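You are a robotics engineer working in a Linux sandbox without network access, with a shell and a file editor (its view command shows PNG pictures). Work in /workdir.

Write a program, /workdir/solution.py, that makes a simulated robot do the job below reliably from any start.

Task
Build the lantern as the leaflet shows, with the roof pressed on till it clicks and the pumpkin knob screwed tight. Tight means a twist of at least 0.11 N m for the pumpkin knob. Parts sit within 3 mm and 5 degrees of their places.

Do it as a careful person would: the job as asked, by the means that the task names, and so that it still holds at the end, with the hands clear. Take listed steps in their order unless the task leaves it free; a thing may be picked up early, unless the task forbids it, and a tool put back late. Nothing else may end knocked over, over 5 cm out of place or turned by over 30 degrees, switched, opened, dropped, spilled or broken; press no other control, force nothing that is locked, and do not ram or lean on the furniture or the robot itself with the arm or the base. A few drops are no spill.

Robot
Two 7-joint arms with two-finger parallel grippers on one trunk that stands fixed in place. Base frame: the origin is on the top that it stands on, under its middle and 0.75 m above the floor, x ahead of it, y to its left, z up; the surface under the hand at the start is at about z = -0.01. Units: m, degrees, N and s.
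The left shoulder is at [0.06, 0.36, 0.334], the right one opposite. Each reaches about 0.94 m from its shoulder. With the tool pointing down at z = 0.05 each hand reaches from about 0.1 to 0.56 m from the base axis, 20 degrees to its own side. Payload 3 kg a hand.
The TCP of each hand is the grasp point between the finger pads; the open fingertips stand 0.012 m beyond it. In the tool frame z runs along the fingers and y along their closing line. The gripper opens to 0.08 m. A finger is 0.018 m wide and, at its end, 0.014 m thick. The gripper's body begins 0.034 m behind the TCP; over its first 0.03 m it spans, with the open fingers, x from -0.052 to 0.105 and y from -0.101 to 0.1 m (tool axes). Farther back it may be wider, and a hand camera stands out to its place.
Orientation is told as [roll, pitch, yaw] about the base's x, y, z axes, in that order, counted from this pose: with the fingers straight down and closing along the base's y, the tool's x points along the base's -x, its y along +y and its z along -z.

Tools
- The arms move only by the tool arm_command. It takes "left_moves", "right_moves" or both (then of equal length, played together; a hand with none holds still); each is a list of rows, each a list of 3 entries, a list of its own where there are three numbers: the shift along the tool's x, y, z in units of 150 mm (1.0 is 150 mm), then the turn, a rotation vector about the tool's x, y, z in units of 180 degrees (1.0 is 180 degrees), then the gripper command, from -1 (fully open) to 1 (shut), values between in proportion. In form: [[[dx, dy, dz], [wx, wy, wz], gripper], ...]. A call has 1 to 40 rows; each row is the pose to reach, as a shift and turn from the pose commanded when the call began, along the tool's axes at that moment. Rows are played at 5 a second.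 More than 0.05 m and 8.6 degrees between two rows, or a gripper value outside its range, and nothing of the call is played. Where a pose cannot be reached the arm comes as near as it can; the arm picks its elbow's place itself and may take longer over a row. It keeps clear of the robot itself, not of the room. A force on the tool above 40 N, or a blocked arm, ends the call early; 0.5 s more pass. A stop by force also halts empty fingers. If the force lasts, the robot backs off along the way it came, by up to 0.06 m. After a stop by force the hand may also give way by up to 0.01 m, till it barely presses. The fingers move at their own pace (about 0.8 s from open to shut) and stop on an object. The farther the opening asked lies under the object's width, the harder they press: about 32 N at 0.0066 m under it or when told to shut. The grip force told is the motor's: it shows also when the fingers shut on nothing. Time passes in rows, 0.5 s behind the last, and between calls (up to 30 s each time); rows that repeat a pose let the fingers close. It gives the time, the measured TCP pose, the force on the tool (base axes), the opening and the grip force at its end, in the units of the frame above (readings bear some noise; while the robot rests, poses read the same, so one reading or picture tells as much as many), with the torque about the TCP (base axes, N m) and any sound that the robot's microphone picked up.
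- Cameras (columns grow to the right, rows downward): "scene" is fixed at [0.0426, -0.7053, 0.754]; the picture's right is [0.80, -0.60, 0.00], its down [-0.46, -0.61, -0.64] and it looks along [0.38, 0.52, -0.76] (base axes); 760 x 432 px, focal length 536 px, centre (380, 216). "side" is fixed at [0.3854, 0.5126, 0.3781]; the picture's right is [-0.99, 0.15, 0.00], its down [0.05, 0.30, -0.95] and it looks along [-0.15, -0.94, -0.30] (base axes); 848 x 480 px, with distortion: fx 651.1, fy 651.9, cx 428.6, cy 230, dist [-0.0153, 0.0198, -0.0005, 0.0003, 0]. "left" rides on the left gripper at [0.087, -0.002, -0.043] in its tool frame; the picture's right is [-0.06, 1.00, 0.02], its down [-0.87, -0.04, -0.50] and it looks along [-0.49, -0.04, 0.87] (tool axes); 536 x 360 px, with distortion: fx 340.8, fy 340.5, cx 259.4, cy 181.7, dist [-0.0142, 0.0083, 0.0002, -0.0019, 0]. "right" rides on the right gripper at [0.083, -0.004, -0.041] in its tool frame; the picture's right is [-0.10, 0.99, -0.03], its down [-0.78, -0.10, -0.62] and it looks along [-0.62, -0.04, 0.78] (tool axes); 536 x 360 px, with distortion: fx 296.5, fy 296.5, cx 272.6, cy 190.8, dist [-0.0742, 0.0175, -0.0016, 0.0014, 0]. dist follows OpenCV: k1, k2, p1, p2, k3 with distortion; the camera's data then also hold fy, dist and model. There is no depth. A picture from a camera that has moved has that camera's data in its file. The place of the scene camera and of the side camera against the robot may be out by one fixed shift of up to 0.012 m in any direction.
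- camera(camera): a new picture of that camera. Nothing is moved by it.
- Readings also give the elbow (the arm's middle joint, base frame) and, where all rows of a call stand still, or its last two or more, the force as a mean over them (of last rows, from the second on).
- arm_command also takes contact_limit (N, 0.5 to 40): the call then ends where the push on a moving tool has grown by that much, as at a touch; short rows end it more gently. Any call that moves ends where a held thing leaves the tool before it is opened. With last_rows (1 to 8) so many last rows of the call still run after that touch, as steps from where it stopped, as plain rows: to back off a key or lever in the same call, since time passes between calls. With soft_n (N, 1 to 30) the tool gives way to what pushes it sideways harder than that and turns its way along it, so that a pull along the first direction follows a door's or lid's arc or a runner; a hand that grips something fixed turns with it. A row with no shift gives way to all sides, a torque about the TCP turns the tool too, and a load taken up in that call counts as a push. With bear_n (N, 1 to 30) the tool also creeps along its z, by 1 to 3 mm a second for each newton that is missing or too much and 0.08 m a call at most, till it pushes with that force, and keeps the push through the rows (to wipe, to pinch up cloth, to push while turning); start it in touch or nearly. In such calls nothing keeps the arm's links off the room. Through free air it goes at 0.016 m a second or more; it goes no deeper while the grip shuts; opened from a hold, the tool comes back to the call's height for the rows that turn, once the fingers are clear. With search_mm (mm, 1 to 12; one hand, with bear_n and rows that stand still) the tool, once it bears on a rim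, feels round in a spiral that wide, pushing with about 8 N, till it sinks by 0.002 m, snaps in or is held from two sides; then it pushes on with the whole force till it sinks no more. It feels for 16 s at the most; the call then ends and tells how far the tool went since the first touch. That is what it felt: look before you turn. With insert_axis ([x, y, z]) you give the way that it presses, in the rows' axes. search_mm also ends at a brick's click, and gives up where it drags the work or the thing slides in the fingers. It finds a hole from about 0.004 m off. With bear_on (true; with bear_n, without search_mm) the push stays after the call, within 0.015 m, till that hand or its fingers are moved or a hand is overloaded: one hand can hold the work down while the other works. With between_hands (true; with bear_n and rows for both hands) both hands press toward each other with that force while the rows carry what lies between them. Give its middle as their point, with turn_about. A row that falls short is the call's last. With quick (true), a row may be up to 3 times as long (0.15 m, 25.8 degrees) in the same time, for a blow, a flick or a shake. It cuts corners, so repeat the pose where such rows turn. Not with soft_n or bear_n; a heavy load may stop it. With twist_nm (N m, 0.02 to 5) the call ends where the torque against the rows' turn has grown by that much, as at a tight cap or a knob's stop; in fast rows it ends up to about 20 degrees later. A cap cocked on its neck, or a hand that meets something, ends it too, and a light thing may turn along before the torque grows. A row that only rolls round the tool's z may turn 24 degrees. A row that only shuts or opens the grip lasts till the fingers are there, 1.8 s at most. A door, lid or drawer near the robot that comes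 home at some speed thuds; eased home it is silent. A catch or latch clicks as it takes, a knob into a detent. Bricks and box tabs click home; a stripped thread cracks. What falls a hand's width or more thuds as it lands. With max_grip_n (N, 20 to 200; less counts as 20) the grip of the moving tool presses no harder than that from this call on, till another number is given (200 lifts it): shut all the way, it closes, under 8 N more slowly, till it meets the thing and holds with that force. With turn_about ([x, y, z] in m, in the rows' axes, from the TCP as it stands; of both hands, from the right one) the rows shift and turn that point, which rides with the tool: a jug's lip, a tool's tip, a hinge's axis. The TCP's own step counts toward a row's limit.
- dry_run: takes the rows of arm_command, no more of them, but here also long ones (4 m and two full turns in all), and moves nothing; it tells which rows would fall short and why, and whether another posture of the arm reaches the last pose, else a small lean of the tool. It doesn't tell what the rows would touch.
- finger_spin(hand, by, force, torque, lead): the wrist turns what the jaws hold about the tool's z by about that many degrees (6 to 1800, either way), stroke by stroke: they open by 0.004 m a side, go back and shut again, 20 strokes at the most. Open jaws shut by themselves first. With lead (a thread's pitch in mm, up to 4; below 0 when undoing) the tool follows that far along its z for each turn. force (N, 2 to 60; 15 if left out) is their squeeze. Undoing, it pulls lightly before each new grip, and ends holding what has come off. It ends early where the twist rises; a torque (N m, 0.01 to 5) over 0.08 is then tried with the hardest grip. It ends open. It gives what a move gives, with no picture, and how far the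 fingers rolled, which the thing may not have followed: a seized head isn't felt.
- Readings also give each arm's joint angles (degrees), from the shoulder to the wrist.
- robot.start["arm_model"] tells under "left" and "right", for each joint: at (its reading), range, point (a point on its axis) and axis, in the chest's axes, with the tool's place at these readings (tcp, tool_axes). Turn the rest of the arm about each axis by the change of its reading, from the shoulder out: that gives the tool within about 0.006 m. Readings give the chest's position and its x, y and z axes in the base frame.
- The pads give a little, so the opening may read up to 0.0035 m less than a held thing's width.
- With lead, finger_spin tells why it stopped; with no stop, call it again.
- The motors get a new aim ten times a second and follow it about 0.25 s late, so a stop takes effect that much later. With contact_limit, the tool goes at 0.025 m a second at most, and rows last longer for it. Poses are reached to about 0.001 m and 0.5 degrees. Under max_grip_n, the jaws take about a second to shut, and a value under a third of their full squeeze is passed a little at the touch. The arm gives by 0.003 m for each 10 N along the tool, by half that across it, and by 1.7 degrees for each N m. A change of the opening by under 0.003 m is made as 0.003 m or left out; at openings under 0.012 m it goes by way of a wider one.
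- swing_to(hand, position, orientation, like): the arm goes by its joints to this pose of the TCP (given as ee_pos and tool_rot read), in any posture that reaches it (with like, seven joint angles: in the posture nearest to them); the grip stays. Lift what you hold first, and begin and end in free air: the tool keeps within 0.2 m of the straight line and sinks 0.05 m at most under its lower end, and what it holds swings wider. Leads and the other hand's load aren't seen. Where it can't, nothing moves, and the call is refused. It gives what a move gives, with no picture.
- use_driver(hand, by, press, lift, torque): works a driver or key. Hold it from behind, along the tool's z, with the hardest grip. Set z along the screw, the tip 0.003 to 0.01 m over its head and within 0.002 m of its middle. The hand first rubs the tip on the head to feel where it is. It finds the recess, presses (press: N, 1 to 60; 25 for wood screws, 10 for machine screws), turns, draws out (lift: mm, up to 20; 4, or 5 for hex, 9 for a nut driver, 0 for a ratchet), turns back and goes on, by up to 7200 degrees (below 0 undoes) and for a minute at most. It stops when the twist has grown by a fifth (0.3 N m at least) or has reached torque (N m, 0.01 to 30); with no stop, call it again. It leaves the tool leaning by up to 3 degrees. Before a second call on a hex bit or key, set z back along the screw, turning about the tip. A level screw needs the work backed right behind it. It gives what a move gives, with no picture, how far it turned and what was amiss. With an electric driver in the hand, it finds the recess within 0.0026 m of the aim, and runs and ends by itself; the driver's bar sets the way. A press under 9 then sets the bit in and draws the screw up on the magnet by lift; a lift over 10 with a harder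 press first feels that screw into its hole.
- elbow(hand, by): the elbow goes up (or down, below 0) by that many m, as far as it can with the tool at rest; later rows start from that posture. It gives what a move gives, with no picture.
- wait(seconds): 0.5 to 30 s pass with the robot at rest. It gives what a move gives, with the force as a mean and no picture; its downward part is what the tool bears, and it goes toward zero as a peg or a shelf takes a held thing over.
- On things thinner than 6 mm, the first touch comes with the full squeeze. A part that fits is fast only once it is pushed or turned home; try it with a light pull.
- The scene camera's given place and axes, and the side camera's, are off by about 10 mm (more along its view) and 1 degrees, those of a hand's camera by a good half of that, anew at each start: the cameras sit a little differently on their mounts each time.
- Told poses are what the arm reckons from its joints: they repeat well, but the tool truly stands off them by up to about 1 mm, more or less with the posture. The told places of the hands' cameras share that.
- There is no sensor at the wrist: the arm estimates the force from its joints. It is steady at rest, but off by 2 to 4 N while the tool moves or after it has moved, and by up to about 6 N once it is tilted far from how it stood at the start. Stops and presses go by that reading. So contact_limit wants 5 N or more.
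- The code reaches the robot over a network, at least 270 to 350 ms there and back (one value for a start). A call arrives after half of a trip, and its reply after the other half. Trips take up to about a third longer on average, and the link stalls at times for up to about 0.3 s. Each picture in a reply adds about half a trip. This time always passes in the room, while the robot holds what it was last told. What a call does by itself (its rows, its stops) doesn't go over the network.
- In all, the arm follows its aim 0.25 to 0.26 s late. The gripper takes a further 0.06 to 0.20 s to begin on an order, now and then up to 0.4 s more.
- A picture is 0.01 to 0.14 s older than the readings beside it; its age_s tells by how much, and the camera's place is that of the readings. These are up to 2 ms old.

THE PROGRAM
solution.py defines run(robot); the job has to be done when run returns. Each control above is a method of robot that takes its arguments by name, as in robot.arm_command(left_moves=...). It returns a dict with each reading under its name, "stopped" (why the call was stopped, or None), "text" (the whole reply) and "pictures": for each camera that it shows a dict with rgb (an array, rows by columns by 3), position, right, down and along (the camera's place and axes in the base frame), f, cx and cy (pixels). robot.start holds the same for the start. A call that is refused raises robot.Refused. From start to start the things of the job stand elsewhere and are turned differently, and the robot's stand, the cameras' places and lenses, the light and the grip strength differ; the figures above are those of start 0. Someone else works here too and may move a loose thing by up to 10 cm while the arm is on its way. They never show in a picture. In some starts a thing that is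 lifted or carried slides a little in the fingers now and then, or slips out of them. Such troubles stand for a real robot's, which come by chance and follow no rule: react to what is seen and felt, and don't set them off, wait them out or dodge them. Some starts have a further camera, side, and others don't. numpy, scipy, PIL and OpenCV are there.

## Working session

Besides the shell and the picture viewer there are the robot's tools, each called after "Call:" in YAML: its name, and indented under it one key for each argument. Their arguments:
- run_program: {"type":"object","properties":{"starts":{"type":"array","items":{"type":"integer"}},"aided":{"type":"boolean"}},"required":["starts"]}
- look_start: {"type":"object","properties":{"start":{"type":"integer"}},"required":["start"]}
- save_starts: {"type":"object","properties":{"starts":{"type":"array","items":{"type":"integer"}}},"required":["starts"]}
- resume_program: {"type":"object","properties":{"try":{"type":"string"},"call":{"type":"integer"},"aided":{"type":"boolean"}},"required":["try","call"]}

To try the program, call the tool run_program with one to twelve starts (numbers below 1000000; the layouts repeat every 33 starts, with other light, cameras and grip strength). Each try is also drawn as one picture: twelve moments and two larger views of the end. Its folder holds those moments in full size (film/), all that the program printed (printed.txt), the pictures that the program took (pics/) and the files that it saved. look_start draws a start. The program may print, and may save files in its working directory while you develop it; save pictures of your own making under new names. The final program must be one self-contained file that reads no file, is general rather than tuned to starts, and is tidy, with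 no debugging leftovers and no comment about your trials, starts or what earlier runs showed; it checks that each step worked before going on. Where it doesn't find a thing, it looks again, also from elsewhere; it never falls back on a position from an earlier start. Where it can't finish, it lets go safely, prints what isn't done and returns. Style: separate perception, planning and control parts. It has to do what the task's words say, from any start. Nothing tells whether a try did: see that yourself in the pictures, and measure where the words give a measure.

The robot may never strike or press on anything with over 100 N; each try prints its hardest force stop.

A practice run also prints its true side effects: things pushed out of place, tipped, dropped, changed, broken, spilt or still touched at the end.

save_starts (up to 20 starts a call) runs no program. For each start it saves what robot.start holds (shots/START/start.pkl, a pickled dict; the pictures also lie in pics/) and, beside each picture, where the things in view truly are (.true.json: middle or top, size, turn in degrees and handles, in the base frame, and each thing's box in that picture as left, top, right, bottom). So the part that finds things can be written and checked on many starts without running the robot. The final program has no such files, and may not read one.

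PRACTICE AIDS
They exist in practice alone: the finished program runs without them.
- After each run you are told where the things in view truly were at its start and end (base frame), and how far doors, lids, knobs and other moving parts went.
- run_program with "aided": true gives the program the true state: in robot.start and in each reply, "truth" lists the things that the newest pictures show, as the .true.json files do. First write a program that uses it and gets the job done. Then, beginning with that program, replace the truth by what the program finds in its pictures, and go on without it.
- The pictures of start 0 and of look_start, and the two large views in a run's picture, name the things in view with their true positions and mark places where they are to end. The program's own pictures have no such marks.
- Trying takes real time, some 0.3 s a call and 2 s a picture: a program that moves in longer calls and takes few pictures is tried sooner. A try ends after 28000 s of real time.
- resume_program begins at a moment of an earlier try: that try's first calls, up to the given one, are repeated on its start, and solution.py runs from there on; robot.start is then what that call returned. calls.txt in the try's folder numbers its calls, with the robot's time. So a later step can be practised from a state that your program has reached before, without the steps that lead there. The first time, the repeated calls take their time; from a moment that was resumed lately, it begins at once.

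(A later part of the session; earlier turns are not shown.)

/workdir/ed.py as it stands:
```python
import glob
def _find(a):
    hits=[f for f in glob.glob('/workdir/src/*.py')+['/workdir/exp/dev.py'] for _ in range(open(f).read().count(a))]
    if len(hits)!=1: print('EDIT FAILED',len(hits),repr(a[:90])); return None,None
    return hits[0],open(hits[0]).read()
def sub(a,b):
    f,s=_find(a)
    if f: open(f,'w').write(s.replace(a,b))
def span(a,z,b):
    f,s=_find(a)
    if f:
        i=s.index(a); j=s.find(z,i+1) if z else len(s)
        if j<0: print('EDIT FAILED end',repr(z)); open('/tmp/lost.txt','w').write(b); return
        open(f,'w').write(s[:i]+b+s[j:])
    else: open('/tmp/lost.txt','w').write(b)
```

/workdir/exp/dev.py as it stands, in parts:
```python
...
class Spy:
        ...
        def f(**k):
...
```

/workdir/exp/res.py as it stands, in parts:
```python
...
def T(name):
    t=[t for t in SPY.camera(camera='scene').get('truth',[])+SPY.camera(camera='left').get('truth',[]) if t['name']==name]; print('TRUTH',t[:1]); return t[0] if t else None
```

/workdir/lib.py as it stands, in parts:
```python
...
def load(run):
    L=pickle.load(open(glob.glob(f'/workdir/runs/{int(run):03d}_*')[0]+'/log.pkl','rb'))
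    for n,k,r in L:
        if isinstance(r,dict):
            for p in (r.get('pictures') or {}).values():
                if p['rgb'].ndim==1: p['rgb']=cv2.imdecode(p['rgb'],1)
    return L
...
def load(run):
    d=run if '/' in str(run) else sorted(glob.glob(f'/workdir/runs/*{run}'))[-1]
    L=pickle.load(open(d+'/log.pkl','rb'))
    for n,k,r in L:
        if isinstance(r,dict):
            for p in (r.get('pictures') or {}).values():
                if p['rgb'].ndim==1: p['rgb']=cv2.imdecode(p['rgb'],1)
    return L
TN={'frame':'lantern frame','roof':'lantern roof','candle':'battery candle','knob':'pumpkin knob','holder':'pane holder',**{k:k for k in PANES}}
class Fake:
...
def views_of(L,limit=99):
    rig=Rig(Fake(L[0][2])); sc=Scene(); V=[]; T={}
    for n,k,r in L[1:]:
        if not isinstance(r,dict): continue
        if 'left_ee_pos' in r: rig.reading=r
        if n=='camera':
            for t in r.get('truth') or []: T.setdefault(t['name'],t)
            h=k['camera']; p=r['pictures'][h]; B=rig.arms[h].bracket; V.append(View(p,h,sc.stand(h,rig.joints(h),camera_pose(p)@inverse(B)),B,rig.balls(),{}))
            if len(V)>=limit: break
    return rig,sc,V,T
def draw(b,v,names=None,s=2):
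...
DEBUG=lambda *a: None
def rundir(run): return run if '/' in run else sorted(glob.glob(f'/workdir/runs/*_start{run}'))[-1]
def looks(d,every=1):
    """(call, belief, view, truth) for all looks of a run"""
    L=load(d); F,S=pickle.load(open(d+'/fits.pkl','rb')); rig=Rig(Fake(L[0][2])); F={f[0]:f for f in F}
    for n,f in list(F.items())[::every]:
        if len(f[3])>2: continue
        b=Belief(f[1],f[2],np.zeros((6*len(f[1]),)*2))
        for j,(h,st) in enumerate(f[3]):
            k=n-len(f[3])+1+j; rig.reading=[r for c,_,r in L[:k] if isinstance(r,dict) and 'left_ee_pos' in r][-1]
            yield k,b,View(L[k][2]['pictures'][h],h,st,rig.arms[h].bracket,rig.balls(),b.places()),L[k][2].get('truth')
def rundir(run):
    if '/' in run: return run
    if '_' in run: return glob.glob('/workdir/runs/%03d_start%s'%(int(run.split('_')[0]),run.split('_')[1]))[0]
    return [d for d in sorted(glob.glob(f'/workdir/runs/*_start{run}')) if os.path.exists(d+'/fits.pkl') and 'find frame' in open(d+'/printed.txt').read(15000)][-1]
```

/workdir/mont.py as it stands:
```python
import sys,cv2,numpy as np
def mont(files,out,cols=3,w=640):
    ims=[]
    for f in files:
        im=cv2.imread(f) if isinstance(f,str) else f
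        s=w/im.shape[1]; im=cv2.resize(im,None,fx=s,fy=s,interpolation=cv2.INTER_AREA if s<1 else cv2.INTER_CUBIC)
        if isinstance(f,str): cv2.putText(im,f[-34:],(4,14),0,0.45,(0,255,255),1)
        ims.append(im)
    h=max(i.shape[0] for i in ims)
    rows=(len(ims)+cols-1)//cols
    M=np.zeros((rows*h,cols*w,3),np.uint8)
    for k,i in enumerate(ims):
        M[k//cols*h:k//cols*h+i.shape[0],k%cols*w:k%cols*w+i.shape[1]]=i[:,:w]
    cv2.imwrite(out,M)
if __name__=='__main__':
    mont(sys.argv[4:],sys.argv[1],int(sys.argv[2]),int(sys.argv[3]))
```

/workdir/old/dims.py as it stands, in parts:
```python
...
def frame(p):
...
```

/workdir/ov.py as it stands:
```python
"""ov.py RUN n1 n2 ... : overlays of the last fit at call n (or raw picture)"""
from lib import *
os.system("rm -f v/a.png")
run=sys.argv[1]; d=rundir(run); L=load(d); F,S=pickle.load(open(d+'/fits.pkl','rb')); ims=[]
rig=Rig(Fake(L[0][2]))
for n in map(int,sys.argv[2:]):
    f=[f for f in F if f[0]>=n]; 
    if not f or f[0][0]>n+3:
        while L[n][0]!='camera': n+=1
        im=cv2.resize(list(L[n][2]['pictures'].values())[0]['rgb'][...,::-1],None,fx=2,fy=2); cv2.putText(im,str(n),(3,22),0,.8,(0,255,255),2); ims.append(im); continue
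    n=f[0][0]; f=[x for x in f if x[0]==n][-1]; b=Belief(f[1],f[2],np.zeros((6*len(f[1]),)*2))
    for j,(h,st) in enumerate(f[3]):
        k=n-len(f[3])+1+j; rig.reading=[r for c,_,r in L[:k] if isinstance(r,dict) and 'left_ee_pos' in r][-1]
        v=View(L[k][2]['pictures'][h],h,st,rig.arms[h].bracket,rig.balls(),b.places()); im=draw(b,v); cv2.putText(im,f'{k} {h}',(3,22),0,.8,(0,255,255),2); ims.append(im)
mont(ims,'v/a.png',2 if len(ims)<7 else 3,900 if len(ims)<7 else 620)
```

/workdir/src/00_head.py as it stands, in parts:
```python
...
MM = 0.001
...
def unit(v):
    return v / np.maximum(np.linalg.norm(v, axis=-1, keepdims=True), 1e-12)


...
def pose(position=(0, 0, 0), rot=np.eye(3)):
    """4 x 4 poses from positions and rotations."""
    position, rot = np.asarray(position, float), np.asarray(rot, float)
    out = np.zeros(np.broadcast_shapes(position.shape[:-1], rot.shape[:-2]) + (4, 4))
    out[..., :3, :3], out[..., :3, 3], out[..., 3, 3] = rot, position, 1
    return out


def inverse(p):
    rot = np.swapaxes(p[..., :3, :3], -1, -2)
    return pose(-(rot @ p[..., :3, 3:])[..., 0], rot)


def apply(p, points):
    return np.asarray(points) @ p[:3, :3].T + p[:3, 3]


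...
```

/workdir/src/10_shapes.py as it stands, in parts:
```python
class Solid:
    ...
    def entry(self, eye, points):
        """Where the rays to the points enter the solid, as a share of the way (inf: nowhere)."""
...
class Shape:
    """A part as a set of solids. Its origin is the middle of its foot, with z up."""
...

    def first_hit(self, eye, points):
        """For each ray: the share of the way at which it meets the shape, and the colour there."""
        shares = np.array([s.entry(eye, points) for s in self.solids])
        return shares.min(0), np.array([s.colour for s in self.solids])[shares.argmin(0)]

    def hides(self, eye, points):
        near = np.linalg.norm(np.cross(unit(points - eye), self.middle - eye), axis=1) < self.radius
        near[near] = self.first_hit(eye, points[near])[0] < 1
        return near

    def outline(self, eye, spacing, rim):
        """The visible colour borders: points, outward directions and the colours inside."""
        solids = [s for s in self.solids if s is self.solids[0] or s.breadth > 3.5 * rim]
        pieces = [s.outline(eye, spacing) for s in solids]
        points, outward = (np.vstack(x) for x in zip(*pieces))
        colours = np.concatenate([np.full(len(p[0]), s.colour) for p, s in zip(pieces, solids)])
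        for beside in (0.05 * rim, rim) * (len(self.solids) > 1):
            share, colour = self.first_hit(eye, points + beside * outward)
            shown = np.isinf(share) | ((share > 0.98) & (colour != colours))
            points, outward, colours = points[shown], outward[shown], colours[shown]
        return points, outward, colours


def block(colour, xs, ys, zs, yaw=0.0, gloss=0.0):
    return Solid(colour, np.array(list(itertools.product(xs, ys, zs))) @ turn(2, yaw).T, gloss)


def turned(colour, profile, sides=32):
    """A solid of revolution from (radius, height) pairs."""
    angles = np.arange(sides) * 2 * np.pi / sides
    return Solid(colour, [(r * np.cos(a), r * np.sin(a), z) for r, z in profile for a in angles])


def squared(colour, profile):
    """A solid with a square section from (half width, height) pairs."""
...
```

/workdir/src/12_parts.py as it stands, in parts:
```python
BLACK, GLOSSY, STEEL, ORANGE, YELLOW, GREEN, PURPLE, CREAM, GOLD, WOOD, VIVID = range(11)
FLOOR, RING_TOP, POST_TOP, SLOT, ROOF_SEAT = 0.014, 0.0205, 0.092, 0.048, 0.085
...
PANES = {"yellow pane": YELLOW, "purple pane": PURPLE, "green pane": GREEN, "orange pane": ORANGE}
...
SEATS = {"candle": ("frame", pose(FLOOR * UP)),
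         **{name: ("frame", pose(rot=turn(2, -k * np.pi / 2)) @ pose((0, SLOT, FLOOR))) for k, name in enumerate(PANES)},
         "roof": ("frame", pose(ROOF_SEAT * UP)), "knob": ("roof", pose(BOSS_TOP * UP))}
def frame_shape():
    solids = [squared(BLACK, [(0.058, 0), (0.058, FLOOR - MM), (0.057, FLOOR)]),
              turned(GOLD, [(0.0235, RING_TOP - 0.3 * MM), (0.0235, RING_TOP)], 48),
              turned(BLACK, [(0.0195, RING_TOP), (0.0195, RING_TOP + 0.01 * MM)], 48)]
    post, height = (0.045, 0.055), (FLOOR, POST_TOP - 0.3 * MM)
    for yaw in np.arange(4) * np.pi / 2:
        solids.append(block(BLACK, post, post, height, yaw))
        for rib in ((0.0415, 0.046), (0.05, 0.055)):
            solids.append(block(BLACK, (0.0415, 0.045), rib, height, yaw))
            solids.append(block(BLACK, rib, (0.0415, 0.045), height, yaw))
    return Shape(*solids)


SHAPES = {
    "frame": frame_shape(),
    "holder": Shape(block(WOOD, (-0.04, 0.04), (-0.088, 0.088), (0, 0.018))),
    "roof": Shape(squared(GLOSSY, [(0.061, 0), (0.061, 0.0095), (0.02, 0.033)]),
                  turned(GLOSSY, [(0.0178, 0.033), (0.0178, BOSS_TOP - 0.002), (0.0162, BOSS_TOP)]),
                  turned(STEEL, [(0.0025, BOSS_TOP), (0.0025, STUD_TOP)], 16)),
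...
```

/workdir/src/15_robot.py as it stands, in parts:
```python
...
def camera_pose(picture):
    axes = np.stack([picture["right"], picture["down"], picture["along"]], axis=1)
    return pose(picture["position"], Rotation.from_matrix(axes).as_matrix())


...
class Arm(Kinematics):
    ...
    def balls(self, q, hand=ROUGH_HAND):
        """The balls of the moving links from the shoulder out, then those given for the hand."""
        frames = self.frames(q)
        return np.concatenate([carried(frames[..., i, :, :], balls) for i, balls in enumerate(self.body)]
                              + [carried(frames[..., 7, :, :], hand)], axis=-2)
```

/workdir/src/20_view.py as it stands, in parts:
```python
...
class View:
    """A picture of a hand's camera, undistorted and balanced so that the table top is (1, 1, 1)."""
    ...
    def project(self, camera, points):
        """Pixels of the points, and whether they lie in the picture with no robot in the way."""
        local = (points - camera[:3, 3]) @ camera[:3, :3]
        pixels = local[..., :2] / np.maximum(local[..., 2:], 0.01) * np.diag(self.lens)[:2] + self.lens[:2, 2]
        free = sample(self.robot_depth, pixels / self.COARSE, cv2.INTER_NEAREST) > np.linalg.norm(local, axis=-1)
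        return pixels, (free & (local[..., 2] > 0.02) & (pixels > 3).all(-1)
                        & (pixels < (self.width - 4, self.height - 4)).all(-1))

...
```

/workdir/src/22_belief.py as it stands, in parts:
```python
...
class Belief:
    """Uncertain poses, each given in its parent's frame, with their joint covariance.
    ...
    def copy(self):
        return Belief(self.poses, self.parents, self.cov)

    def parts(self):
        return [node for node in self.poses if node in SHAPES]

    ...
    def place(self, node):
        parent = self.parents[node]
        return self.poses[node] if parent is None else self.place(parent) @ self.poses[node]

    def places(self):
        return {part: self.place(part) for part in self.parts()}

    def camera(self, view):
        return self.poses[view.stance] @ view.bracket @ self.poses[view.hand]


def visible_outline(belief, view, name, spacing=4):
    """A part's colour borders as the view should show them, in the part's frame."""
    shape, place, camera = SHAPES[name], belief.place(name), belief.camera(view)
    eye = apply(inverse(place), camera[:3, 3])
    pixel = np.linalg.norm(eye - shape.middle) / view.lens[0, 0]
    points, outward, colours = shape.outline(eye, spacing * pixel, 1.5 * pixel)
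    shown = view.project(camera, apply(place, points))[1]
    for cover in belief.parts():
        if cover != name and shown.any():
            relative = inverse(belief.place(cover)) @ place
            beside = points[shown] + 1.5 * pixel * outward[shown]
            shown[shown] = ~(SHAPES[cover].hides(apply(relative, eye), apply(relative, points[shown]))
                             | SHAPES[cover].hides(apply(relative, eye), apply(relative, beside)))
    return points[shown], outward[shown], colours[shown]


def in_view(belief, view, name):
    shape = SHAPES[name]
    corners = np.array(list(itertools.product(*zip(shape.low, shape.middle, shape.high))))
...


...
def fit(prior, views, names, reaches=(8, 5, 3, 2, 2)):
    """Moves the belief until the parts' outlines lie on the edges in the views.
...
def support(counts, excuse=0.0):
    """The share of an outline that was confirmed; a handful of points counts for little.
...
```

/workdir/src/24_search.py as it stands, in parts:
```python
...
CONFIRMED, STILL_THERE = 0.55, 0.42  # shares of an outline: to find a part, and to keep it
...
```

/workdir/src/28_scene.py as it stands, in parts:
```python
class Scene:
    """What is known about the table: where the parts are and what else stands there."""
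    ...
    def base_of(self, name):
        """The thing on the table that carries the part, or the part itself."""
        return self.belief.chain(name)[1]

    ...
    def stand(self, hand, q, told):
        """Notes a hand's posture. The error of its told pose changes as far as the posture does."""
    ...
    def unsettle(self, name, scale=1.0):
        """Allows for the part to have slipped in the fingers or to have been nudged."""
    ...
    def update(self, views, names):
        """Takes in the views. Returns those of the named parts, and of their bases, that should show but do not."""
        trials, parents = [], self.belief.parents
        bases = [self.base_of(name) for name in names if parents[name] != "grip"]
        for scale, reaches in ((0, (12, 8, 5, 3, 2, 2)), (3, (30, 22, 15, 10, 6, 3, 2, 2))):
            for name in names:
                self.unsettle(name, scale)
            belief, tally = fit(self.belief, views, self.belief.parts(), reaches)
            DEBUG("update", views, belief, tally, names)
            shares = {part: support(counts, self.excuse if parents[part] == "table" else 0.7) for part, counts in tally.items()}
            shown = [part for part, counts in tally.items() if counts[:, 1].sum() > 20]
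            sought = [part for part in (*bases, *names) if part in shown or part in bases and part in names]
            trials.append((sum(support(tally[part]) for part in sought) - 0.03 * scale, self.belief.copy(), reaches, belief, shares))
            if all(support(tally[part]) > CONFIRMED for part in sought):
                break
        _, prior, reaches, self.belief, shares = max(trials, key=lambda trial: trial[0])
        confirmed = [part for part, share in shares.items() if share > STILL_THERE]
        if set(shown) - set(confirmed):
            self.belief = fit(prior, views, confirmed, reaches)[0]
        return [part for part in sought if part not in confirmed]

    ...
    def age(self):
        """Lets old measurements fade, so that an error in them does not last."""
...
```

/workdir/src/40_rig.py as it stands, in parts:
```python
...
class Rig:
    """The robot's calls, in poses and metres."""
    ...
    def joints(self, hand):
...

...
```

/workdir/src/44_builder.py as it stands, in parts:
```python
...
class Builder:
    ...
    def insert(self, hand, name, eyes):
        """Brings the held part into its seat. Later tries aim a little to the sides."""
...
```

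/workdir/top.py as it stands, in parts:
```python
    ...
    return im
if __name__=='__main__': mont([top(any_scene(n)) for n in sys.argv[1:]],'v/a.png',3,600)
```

```bash
cd /workdir && python3 - <<'E'
from ed import *
span('    def first_hit(self, eye, points):','def block(','''    def first_hit(self, eye, points):
        """For each ray: the share of the way at which it meets the shape (inf: nowhere), and the colour there."""
        shares = np.full((len(self.solids), len(points)), np.inf)
        near = np.linalg.norm(np.cross(unit(points - eye), self.middle - eye), axis=1) < self.radius
        if near.any():
            shares[:, near] = [s.entry(eye, points[near]) for s in self.solids]
        return shares.min(0), np.array([s.colour for s in self.solids])[shares.argmin(0)]

    def hides(self, eye, points):
        return self.first_hit(eye, points)[0] < 1

    def outline(self, eye, spacing, rim, others=()):
        """The visible colour borders: points, outward directions and the colours inside.

        Each of the other shapes around comes with this shape's pose in its frame.
        """
        solids = [s for s in self.solids if s is self.solids[0] or s.breadth > 3.5 * rim]
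        pieces = [s.outline(eye, spacing) for s in solids]
        points, outward = (np.vstack(x) for x in zip(*pieces))
        colours = np.concatenate([np.full(len(p[0]), s.colour) for p, s in zip(pieces, solids)])
        shown, shapes = np.ones(len(points), bool), [(self, pose())] * (len(self.solids) > 1) + list(others)
        for shape, relative in others:
            inside = (points - 0.3 * rim * outward)[shown]
            shown[shown] = ~shape.hides(apply(relative, eye), apply(relative, inside))
        for distance in (0.05 * rim, rim) * bool(shapes):
            beside = (points + distance * outward)[shown]
            shares, behind = np.stack([shape.first_hit(apply(relative, eye), apply(relative, beside))
                                       for shape, relative in shapes], 1)
            share, behind = shares.min(0), np.choose(shares.argmin(0), behind)
            shown[shown] = np.isinf(share) | ((share > 0.98) & (behind != colours[shown]))
        return points[shown], outward[shown], colours[shown]


''')
span('    points, outward, colours = shape.outline(eye, spacing * pixel','    return points[shown], outward[shown], colours[shown]\n\n\ndef in_view','''    others = [(SHAPES[part], inverse(there) @ place) for part, there in belief.places().items() if part != name]
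    points, outward, colours = shape.outline(eye, spacing * pixel, 1.5 * pixel, others)
    shown = view.project(camera, apply(place, points))[1]
''')
span('        trials, parents = [], self.belief.parents','        _, prior, reaches, self.belief','''        trials, parents, doubtful = [], self.belief.parents, []
        bases = [self.base_of(name) for name in names if parents[name] != "grip"]
        for reaches in ((12, 8, 5, 3, 2, 2), (30, 22, 15, 10, 6, 3, 2, 2)):
            for name in doubtful:
                self.unsettle(name, 3)
            belief, tally = fit(self.belief, views, self.belief.parts(), reaches)
            DEBUG("update", views, belief, tally, names)
            shares = {part: support(counts, self.excuse if parents[part] == "table" else 0.7) for part, counts in tally.items()}
            shown = [part for part, counts in tally.items() if counts[:, 1].sum() > 20]
            sought = [part for part in (*bases, *names) if part in shown or part in bases and part in names]
            trials.append((sum(support(tally[part]) for part in sought) - 0.09 * len(trials), self.belief.copy(), reaches, belief, shares))
            doubtful = [part for part in dict.fromkeys(sought) if support(tally[part]) < CONFIRMED]
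            if not doubtful:
                break
''')
E
sed -i 's/View(L\[k\]\[2\]\[.pictures.\]\[h\],h,st,rig.arms\[h\].bracket,rig.balls())/&/' t9.py
(python3 t9.py 22 30 > /tmp/a.txt 2>&1 &  python3 t9.py 29 27 > /tmp/b.txt 2>&1; wait); tail -8 /tmp/a.txt /tmp/b.txt; python3 ov.py 22 342 346
```

```text
tail: option used in invalid context -- 8
```

View /workdir/v/a.png

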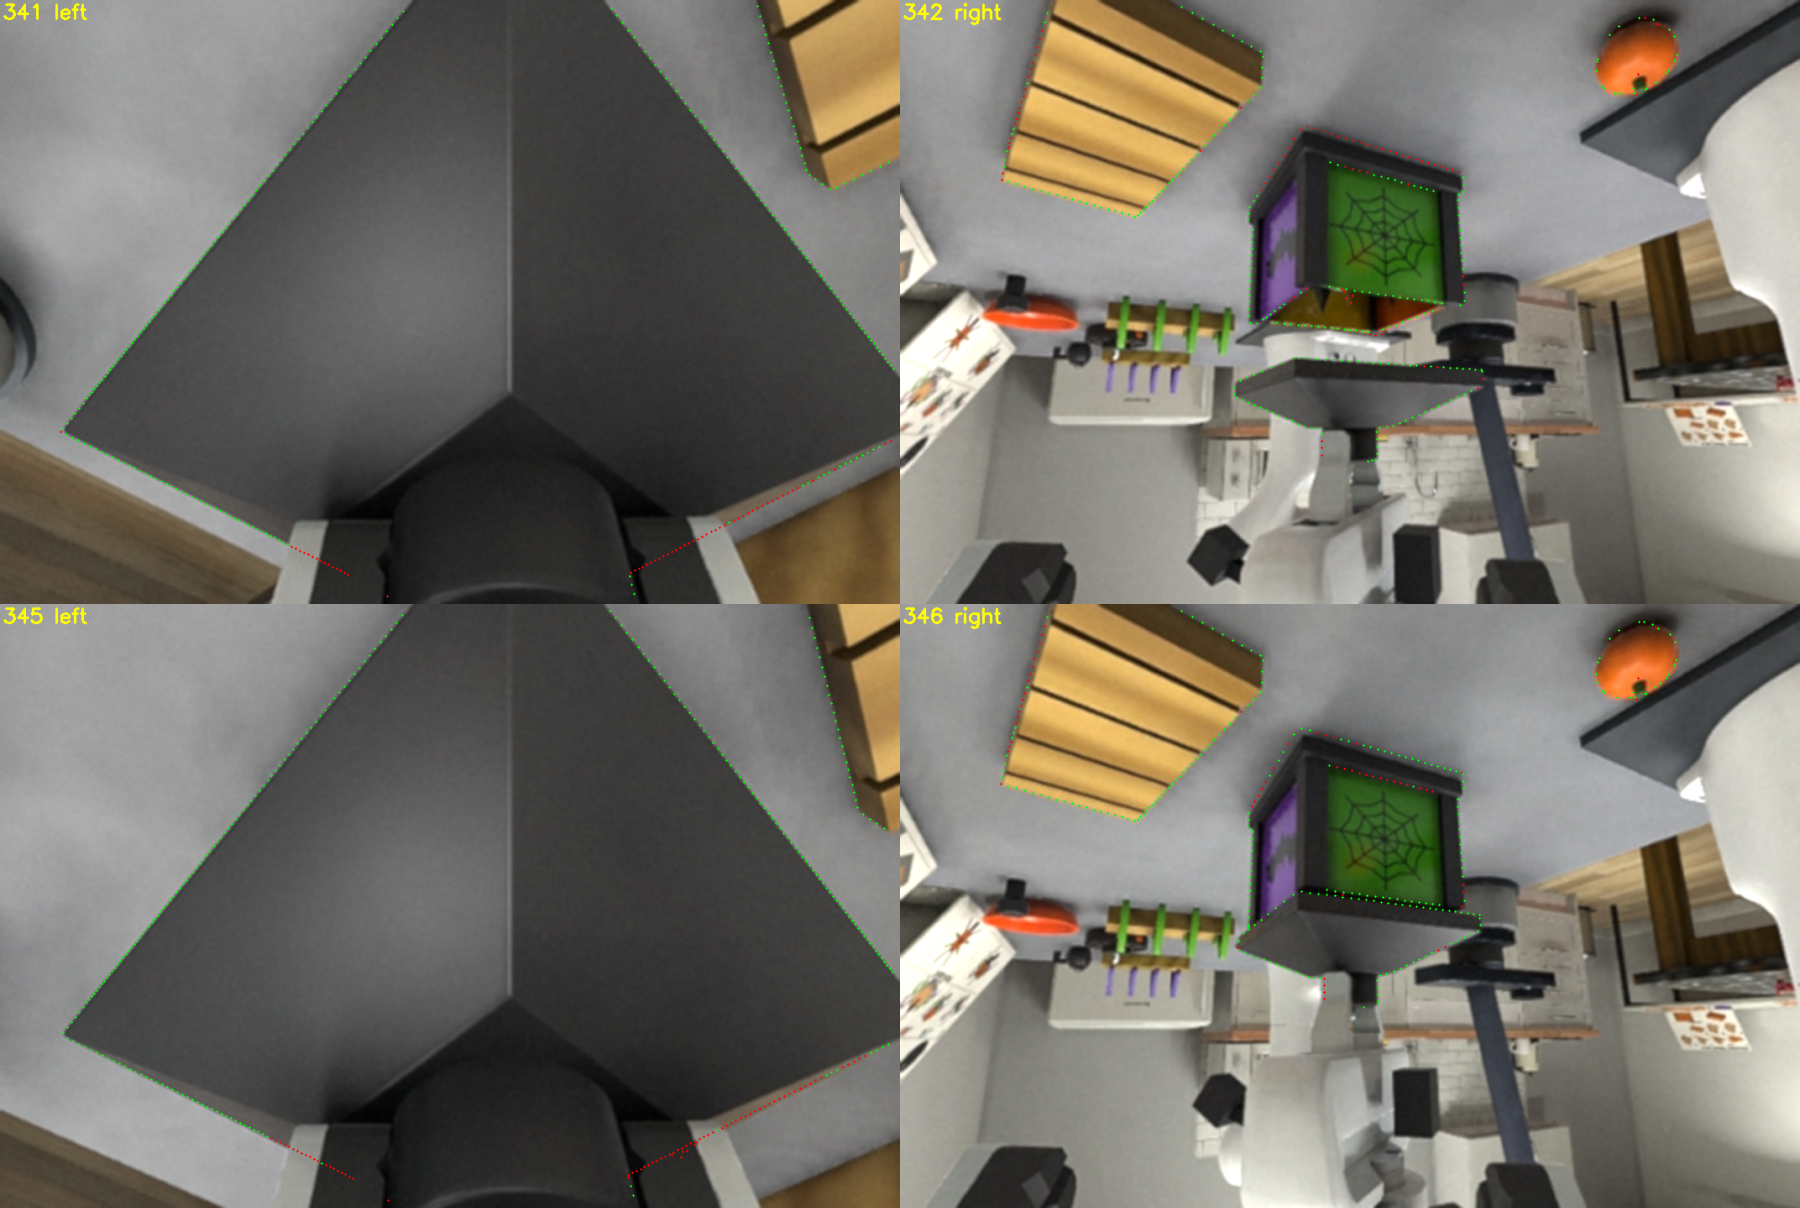

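```bash
cd /workdir && cat /tmp/a.txt /tmp/b.txt | cut -c1-400 | tail; python3 - <<'E'
from ed import *
span('    post, height = (0.045, 0.055)','    return Shape(*solids)','''    post, inner, rib, wall = (0.045, 0.055), (0.0415, 0.046), (0.0415, 0.051), (0.05, 0.055)
    solids += [block(BLACK, xs, ys, (FLOOR, POST_TOP - 0.3 * MM), yaw) for yaw in np.arange(4) * np.pi / 2
               for xs, ys in ((post, post), (inner, inner), (rib, wall), (wall, rib))]
''')
E
cat > rp.py <<'E'
"""rp.py START STEP_NAME : replay all looks of a step from its saved state (held part taken from the logged fits), print frame errors"""
from lib import *
import re
def replay(s,name,show=()):
    d=rundir(s); L=load(d); F,S=pickle.load(open(d+'/fits.pkl','rb')); F={f[0]:f for f in F}
    i=[k for k,x in enumerate(S) if x[1]==name and 'grip' in x[2]['poses']][0]; n0,_,st=S[i]; n1=([x[0] for x in S[i+1:]]+[9999])[0]
    sc=Scene(); sc.belief=Belief(st['poses'],st['parents'],st['cov']); sc.stances=st['stances']; sc.serial=itertools.count(10000); rig=Rig(Fake(L[0][2])); out=[]; ims=[]
    for n in [n for n in F if n0<n<=n1 and 'grip' in F[n][1]][:8]:
        V=[]; f=F[n]; T={}
        for j,(h,_) in enumerate(f[3]):
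            k=n-len(f[3])+1+j; rig.reading=[r for c,_,r in L[:k] if isinstance(r,dict) and 'left_ee_pos' in r][-1]; p=L[k][2]['pictures'][h]; B=rig.arms[h].bracket
            V.append(View(p,h,sc.stand(h,rig.joints(h),camera_pose(p)@inverse(B)),B,rig.balls(),sc.belief.places())); T.update({t['name']:t for t in L[k][2].get('truth') or []})
        sl=1 if not out else .1; sc.unsettle(name,sl); sc.unsettle(SEATS[name][0],.2*sl); sc.age(); miss=sc.update(V,[name,SEATS[name][0]])
        def err(P):
            e=[(apply(P[x],SHAPES[x].middle)[:2]-T[TN[x]]['centre'][:2])/MM for x in ('frame',name)]; return e[1]-e[0]
        try: out.append('%d old %.1f new %.1f %s'%(n,np.hypot(*err(Belief(f[1],f[2]).places())),np.hypot(*err(sc.belief.places())),miss or ''))
        except KeyError: out.append('-')
        if n in show: ims.append(draw(sc.belief,V[-1]))
    print(s,name,' | '.join(out),flush=True)
    if ims: mont(ims,'v/a.png',2,900)
if __name__=='__main__':
    for s in sys.argv[2:]: replay(s,sys.argv[1].replace('_',' '),(342,346) if s=='22' else ())
E
(python3 rp.py roof 22 30 15 17 18 23 2>&1 | tail -8 > /tmp/a.txt &  python3 rp.py roof 25 1 3 7 26 29 32 2>&1 | tail -8 > /tmp/b.txt; wait); cat /tmp/a.txt /tmp/b.txt
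```

```text
22 54 low [(np.float64(0.42), 118, 'yellow', 125), (np.float64(0.46), 114, 'yellow', 100, 'MISS'), (np.float64(0.54), 279, 'orange', 87), (np.float64(0.57), 283, 'orange', 99)] seated [(np.float64(0.46), 114, 'yellow', 100, 'MISS'), (np.float64(0.64), 164, 'yellow', 102, np.float64(-0.0)), (np.float64(0.77), 217, 'purple', 79, np.float64(-0.0)), (np.float64(0.66), 271, 'green', 78, np.float64(-1.6
   false accepts [(169, 'purple pane', 21, 2, [42.0, 81.0, 28.0]), (330, 'roof', 48, 48, [102.0, 241.0, 89.0]), (366, 'frame', 30, 9, [47.0, 71.0, 18.0]), (402, 'frame', 10, 5, [66.0, 140.0, 17.0]), (414, 'frame', 21, 3, [85.0, 120.0, 35.0]), (438, 'frame', 25, 3, [98.0, 131.0, 33.0]), (522, 'frame', 34, 5, [43.0, 72.0, 12.0]), (558, 'frame', 11, 4, [73.0, 119.0, 26.0])]
30 47 low [(np.float64(0.53), 140, 'yellow', 127), (np.float64(0.59), 423, 'frame', 124), (np.float64(0.6), 136, 'yellow', 90), (np.float64(0.64), 126, 'frame', 508)] seated [(np.float64(0.71), 184, 'yellow', 119, np.float64(0.2)), (np.float64(0.8), 222, 'purple', 124, np.float64(0.1)), (np.float64(0.88), 272, 'green', 108, np.float64(-0.5)), (np.float64(0.74), 329, 'orange', 103, np.float64(-0.0)
   false accepts [(73, 'candle', 7, 4, [81.0, 108.0, 27.0]), (258, 'frame', 7, 3, [309.0, 434.0, 73.0]), (278, 'orange pane', 6, 3, [67.0, 92.0, 21.0]), (351, 'frame', 20, 6, [56.0, 107.0, 33.0]), (546, 'roof', 5, 2, [305.0, 337.0, 19.0])]
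29 62 low [(np.float64(0.0), 74, 'candle', 120, 'MISS'), (np.float64(0.76), 483, 'frame', 327), (np.float64(0.78), 591, 'frame', 329), (np.float64(0.78), 673, 'knob', 82)] seated [(np.float64(0.0), 74, 'candle', 120, 'MISS'), (np.float64(0.89), 191, 'yellow', 138, np.float64(0.1)), (np.float64(0.91), 238, 'purple', 63, np.float64(-0.5)), (np.float64(0.92), 278, 'green', 65, np.float64(-1.7)), (np.
   false accepts [(86, 'candle', 7, 3, [64.0, 72.0, 5.0])]
27 34 low [(np.float64(0.72), 309, 'orange', 97), (np.float64(0.73), 137, 'candle', 133), (np.float64(0.79), 181, 'yellow', 95, np.float64(-0.7)), (np.float64(0.83), 264, 'frame', 221)] seated [(np.float64(0.79), 181, 'yellow', 95, np.float64(-0.7)), (np.float64(0.84), 238, 'purple', 74, np.float64(-1.0)), (np.float64(0.87), 294, 'green', 47, np.float64(-1.3)), (np.float64(0.85), 365, 'orange', 63
   false accepts [(99, 'frame', 12, 4, [322.0, 509.0, 160.0]), (185, 'purple pane', 7, 4, [54.0, 64.0, 10.0])]
22 roof 342 old 0.6 new 0.8  | 346 old 3.1 new 0.6  | 350 old 3.3 new 1.0  | 354 old 3.2 new 0.2  | 358 old 2.6 new 1.0  | 362 old 2.9 new 0.8  | 366 old 2.5 new 1.0  | 370 old 3.5 new 0.8 
30 roof 347 old 0.7 new 1.0 
15 roof 375 old 0.3 new 0.3 ['frame', 'frame']
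17 roof 353 old 1.0 new 1.0  | 357 old 0.3 new 0.3  | 361 old 1.0 new 1.1  | 365 old 0.3 new 0.3  | 369 old 0.8 new 0.8  | 373 old 0.8 new 0.8 
18 roof 319 old 0.3 new 0.4  | 323 old 0.8 new 1.0  | 327 old 0.2 new 0.3  | 331 old 0.3 new 0.4  | 335 old 0.2 new 0.4  | 339 old 0.9 new 1.0  | 343 old 1.0 new 1.1 
23 roof 366 old 0.7 new 0.5  | 370 old 4.3 new 1.1  | 374 old 1.3 new 1.0  | 378 old 1.1 new 1.0  | 382 old 1.2 new 1.0 
25 roof 360 old 0.2 new 0.1  | 364 old 0.4 new 0.5  | 368 old 1.0 new 0.9  | 372 old 0.7 new 0.7  | 376 old 0.3 new 0.4  | 380 old 0.5 new 0.5  | 384 old 0.5 new 0.4  | 388 old 0.7 new 0.6 
1 roof 354 old 0.7 new 0.8  | 358 old 1.1 new 1.1  | 362 old 0.9 new 0.9  | 366 old 0.7 new 0.6  | 370 old 1.1 new 1.1  | 374 old 0.8 new 0.7  | 378 old 0.8 new 0.8  | 382 old 0.1 new 0.2 
3 roof 318 old 1.2 new 1.3  | 322 old 0.9 new 0.9  | 326 old 1.0 new 0.9 
7 roof 355 old 2.1 new 2.1 ['frame', 'frame']
26 roof 352 old 0.8 new 0.7 ['frame', 'frame']
29 roof 625 old 0.5 new 0.4  | 628 old 0.8 new 0.7  | 631 old 0.1 new 0.1  | 634 old 0.2 new 0.1 
32 roof 327 old 0.5 new 0.5  | 331 old 0.2 new 0.1  | 335 old 0.2 new 0.3  | 339 old 0.2 new 0.2  | 343 old 0.5 new 0.4  | 347 old 0.4 new 0.3  | 351 old 0.4 new 0.3  | 355 old 0.7 new 0.6 
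```

```bash
cd /workdir && cat > /tmp/q.py <<'E'
import sys; sys.path.insert(0,'/workdir')
from rp import *
import rp
A=[]
rp.mont=lambda ims,*a: A.extend(ims)
for s,n in (('15',375),('7',355),('26',352),('30',347)): replay(s,'roof',(n,))
mont(A,'v/a.png',2,900)
E
python3 /tmp/q.py
```

```text
15 roof 375 old 0.3 new 0.3 ['frame', 'frame']
7 roof 355 old 2.1 new 2.1 ['frame', 'frame']
26 roof 352 old 0.8 new 0.7 ['frame', 'frame']
30 roof 347 old 0.7 new 1.0 
```

View /workdir/v/a.png

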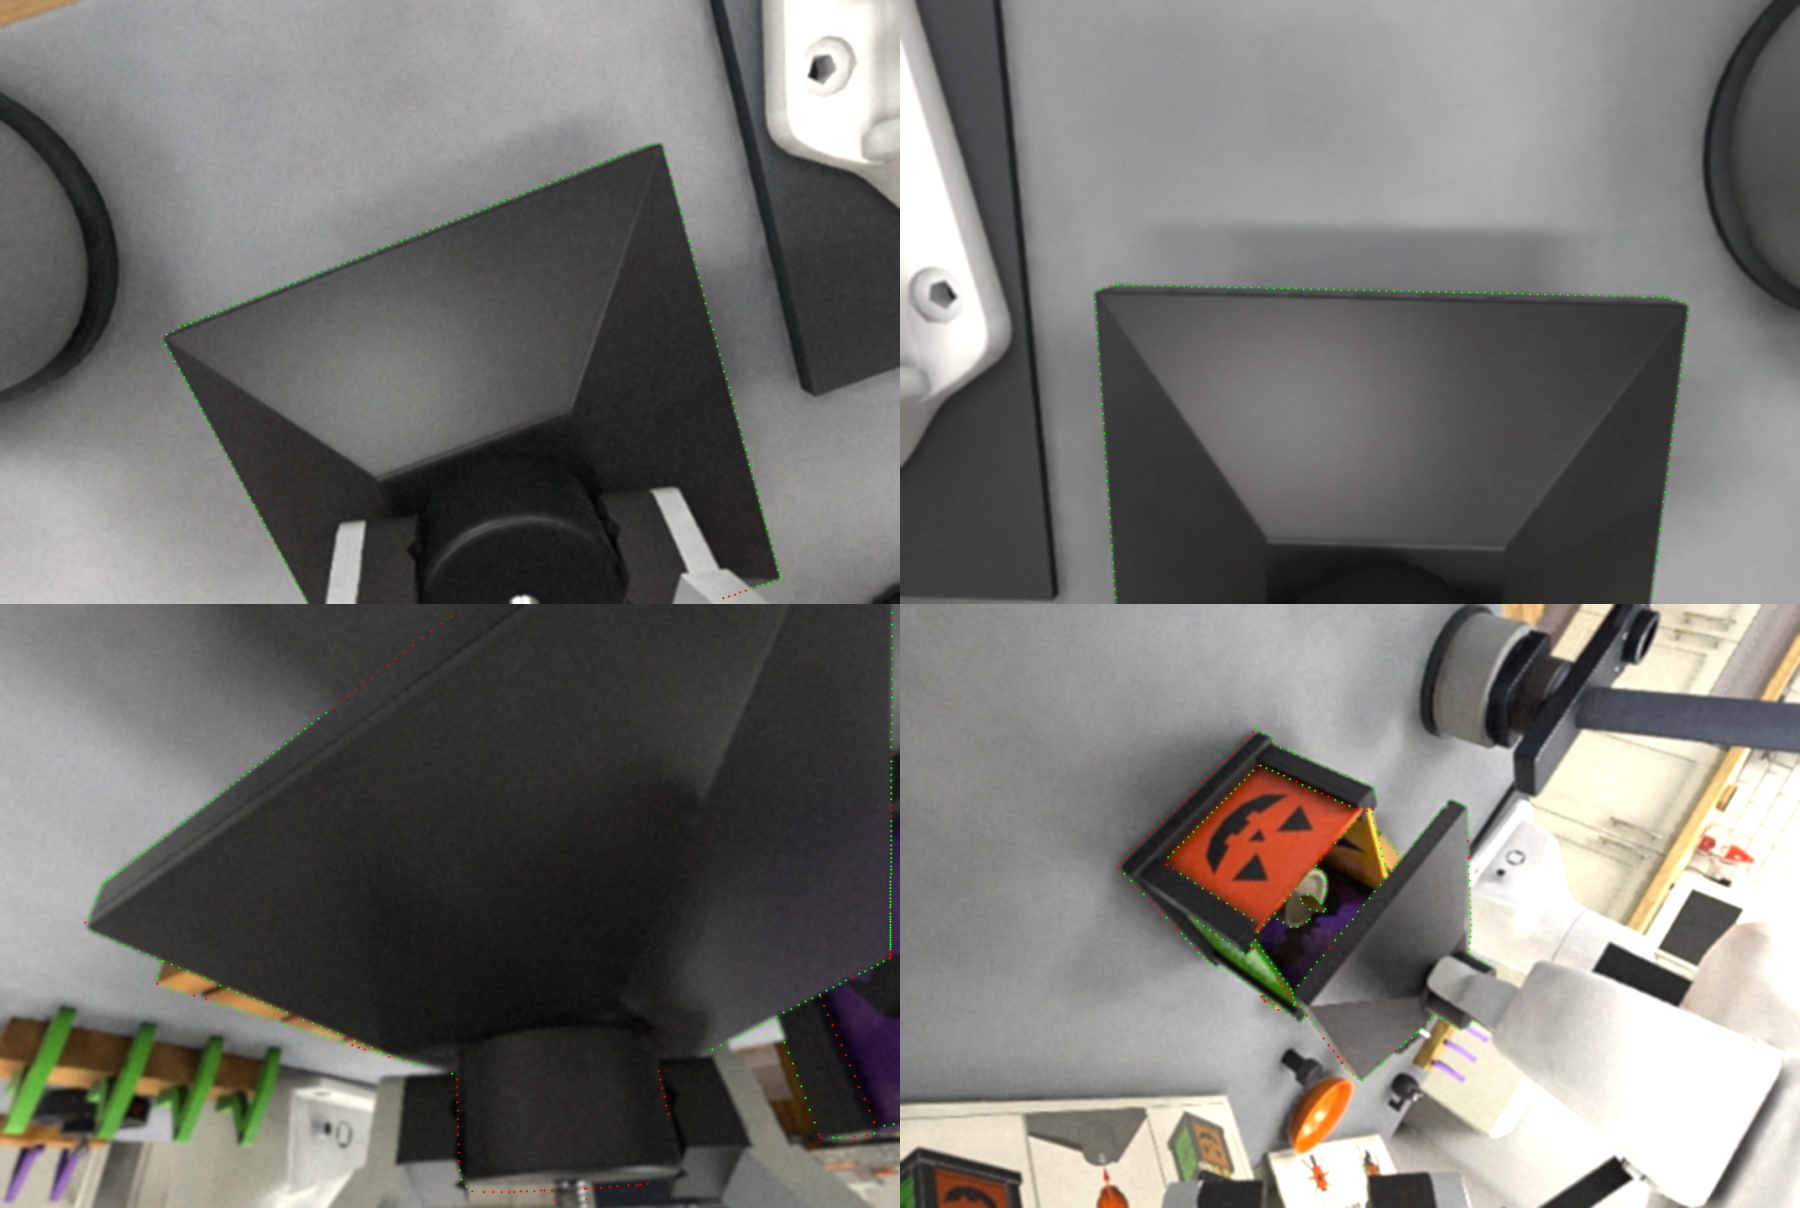

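```bash
cd /workdir && ls exp; cat exp/x2.py | cut -c1-260; cat > /tmp/q.py <<'E'
import sys; sys.path.insert(0,'/workdir')
from lib import *
xs,zs=np.meshgrid(np.arange(-.047,.047,.0004),np.arange(.080,-.003,-.0004)); best={}
for s in ('17','18','32'):
  for k,b,v,T in looks(rundir(s),2):
    for p in PANES:
        if in_view(b,v,p)<1: continue
        P=b.place(p); C=b.camera(v); eye=apply(inverse(P),C[:3,3]); d=eye-SHAPES[p].middle; side=int(np.sign(d[1]))
        pts=apply(P,np.stack([xs,0*xs+side*.0015,zs],-1)); sub=pts[20:-20:15,25:-25:15].reshape(-1,3)
        hid=np.any([SHAPES[o].hides(apply(inverse(b.place(o)),C[:3,3]),apply(inverse(b.place(o)),sub)) for o in b.parts() if o!=p],0).mean()
        m=abs(unit(d)[1])**2/np.linalg.norm(d)*(1-hid)**8
        if m>best.get((p,s),(0,))[0]: best[p,s]=(m,(v.colours(v.project(C,pts)[0])*170).clip(0,255).astype(np.uint8)[...,::-1])
pickle.dump(best,open('/tmp/motifs.pkl','wb'))
cv2.imwrite('v/a.png',np.vstack([np.hstack([best[p,s][1] for p in PANES]) for s in ('17','18','32')]))
E
python3 /tmp/q.py 2>&1 | tail -3
```

```text
base.py
dev.py
e1.py
e2.py
e3.py
fit2.py
k1.py
k4.py
quiet.py
res.py
s1.py
s2.py
swingtest.py
x1.py
x2.py

def _run(robot):
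    B=resumed(robot,'027_start2',66); rig,sc,pl,mv,w=B.rig,B.scene,B.planner,B.mover,B.watcher; h='left'
    def goto(h,tools,op,without):
        c,q=pl._reach(h,pl.space(h,op,without=without),[shifted(tools,.08*UP),tools]); k=c.argmin(); print('cost',c[k]); rig.grip(h,op); mv.travel(h,q[k]); return k
    tip=np.array([(x*.009,y*.010,.012) for x in(-1,1) for y in (-1,1)])
    for name,z,back,a,b,s in (('knob',.025,0,25,25,1),('knob',.025,0.005,10,28,-1),('knob',.025,0,45,0,1),('candle',.055,.016,25,0,-1),('candle',.055,.016,20,20,1)):
        R=turn(2,np.arange(12)*30*DEG)@turn(0,b*DEG)@turn(1,a*DEG)@TOOL_DOWN; zz=(tip@R[0].T)[:,2]; low=tip[zz<zz.min()+1e-4].mean(0)
        if name=='candle': R=R[R[:,0,2]*s>.25]
        Y=pose(z*UP-(s*back,0,0),R)@pose(-low); k=goto(h,pose(sc.place(name)[:3,3])@Y,0,[name]); w.look([h],name); t=pose(sc.place(name)[:3,3])@Y[k]; T(TN[name])
        rig.go(h,shifted(t,.004*UP),hold=3); f=rig.force(h)[2]
        for d in range(2,-8,-1):
            rig.go(h,shifted(t,d*MM*UP),hold=3)
            if rig.force(h)[2]>f+2.5: break
        print('depth',d); rig.go(h,shifted(rig.aim[h],(s*.04,0,0)),step=.003,hold=2); T(TN[name]); rig.go(h,shifted(rig.aim[h],.08*UP)); t=T(TN[name]); sc.belief.put(name,'table',pose((*t['centre'][:2],0)),on_table(name))
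TN={'knob':'pumpkin knob','candle':'battery candle'}
```

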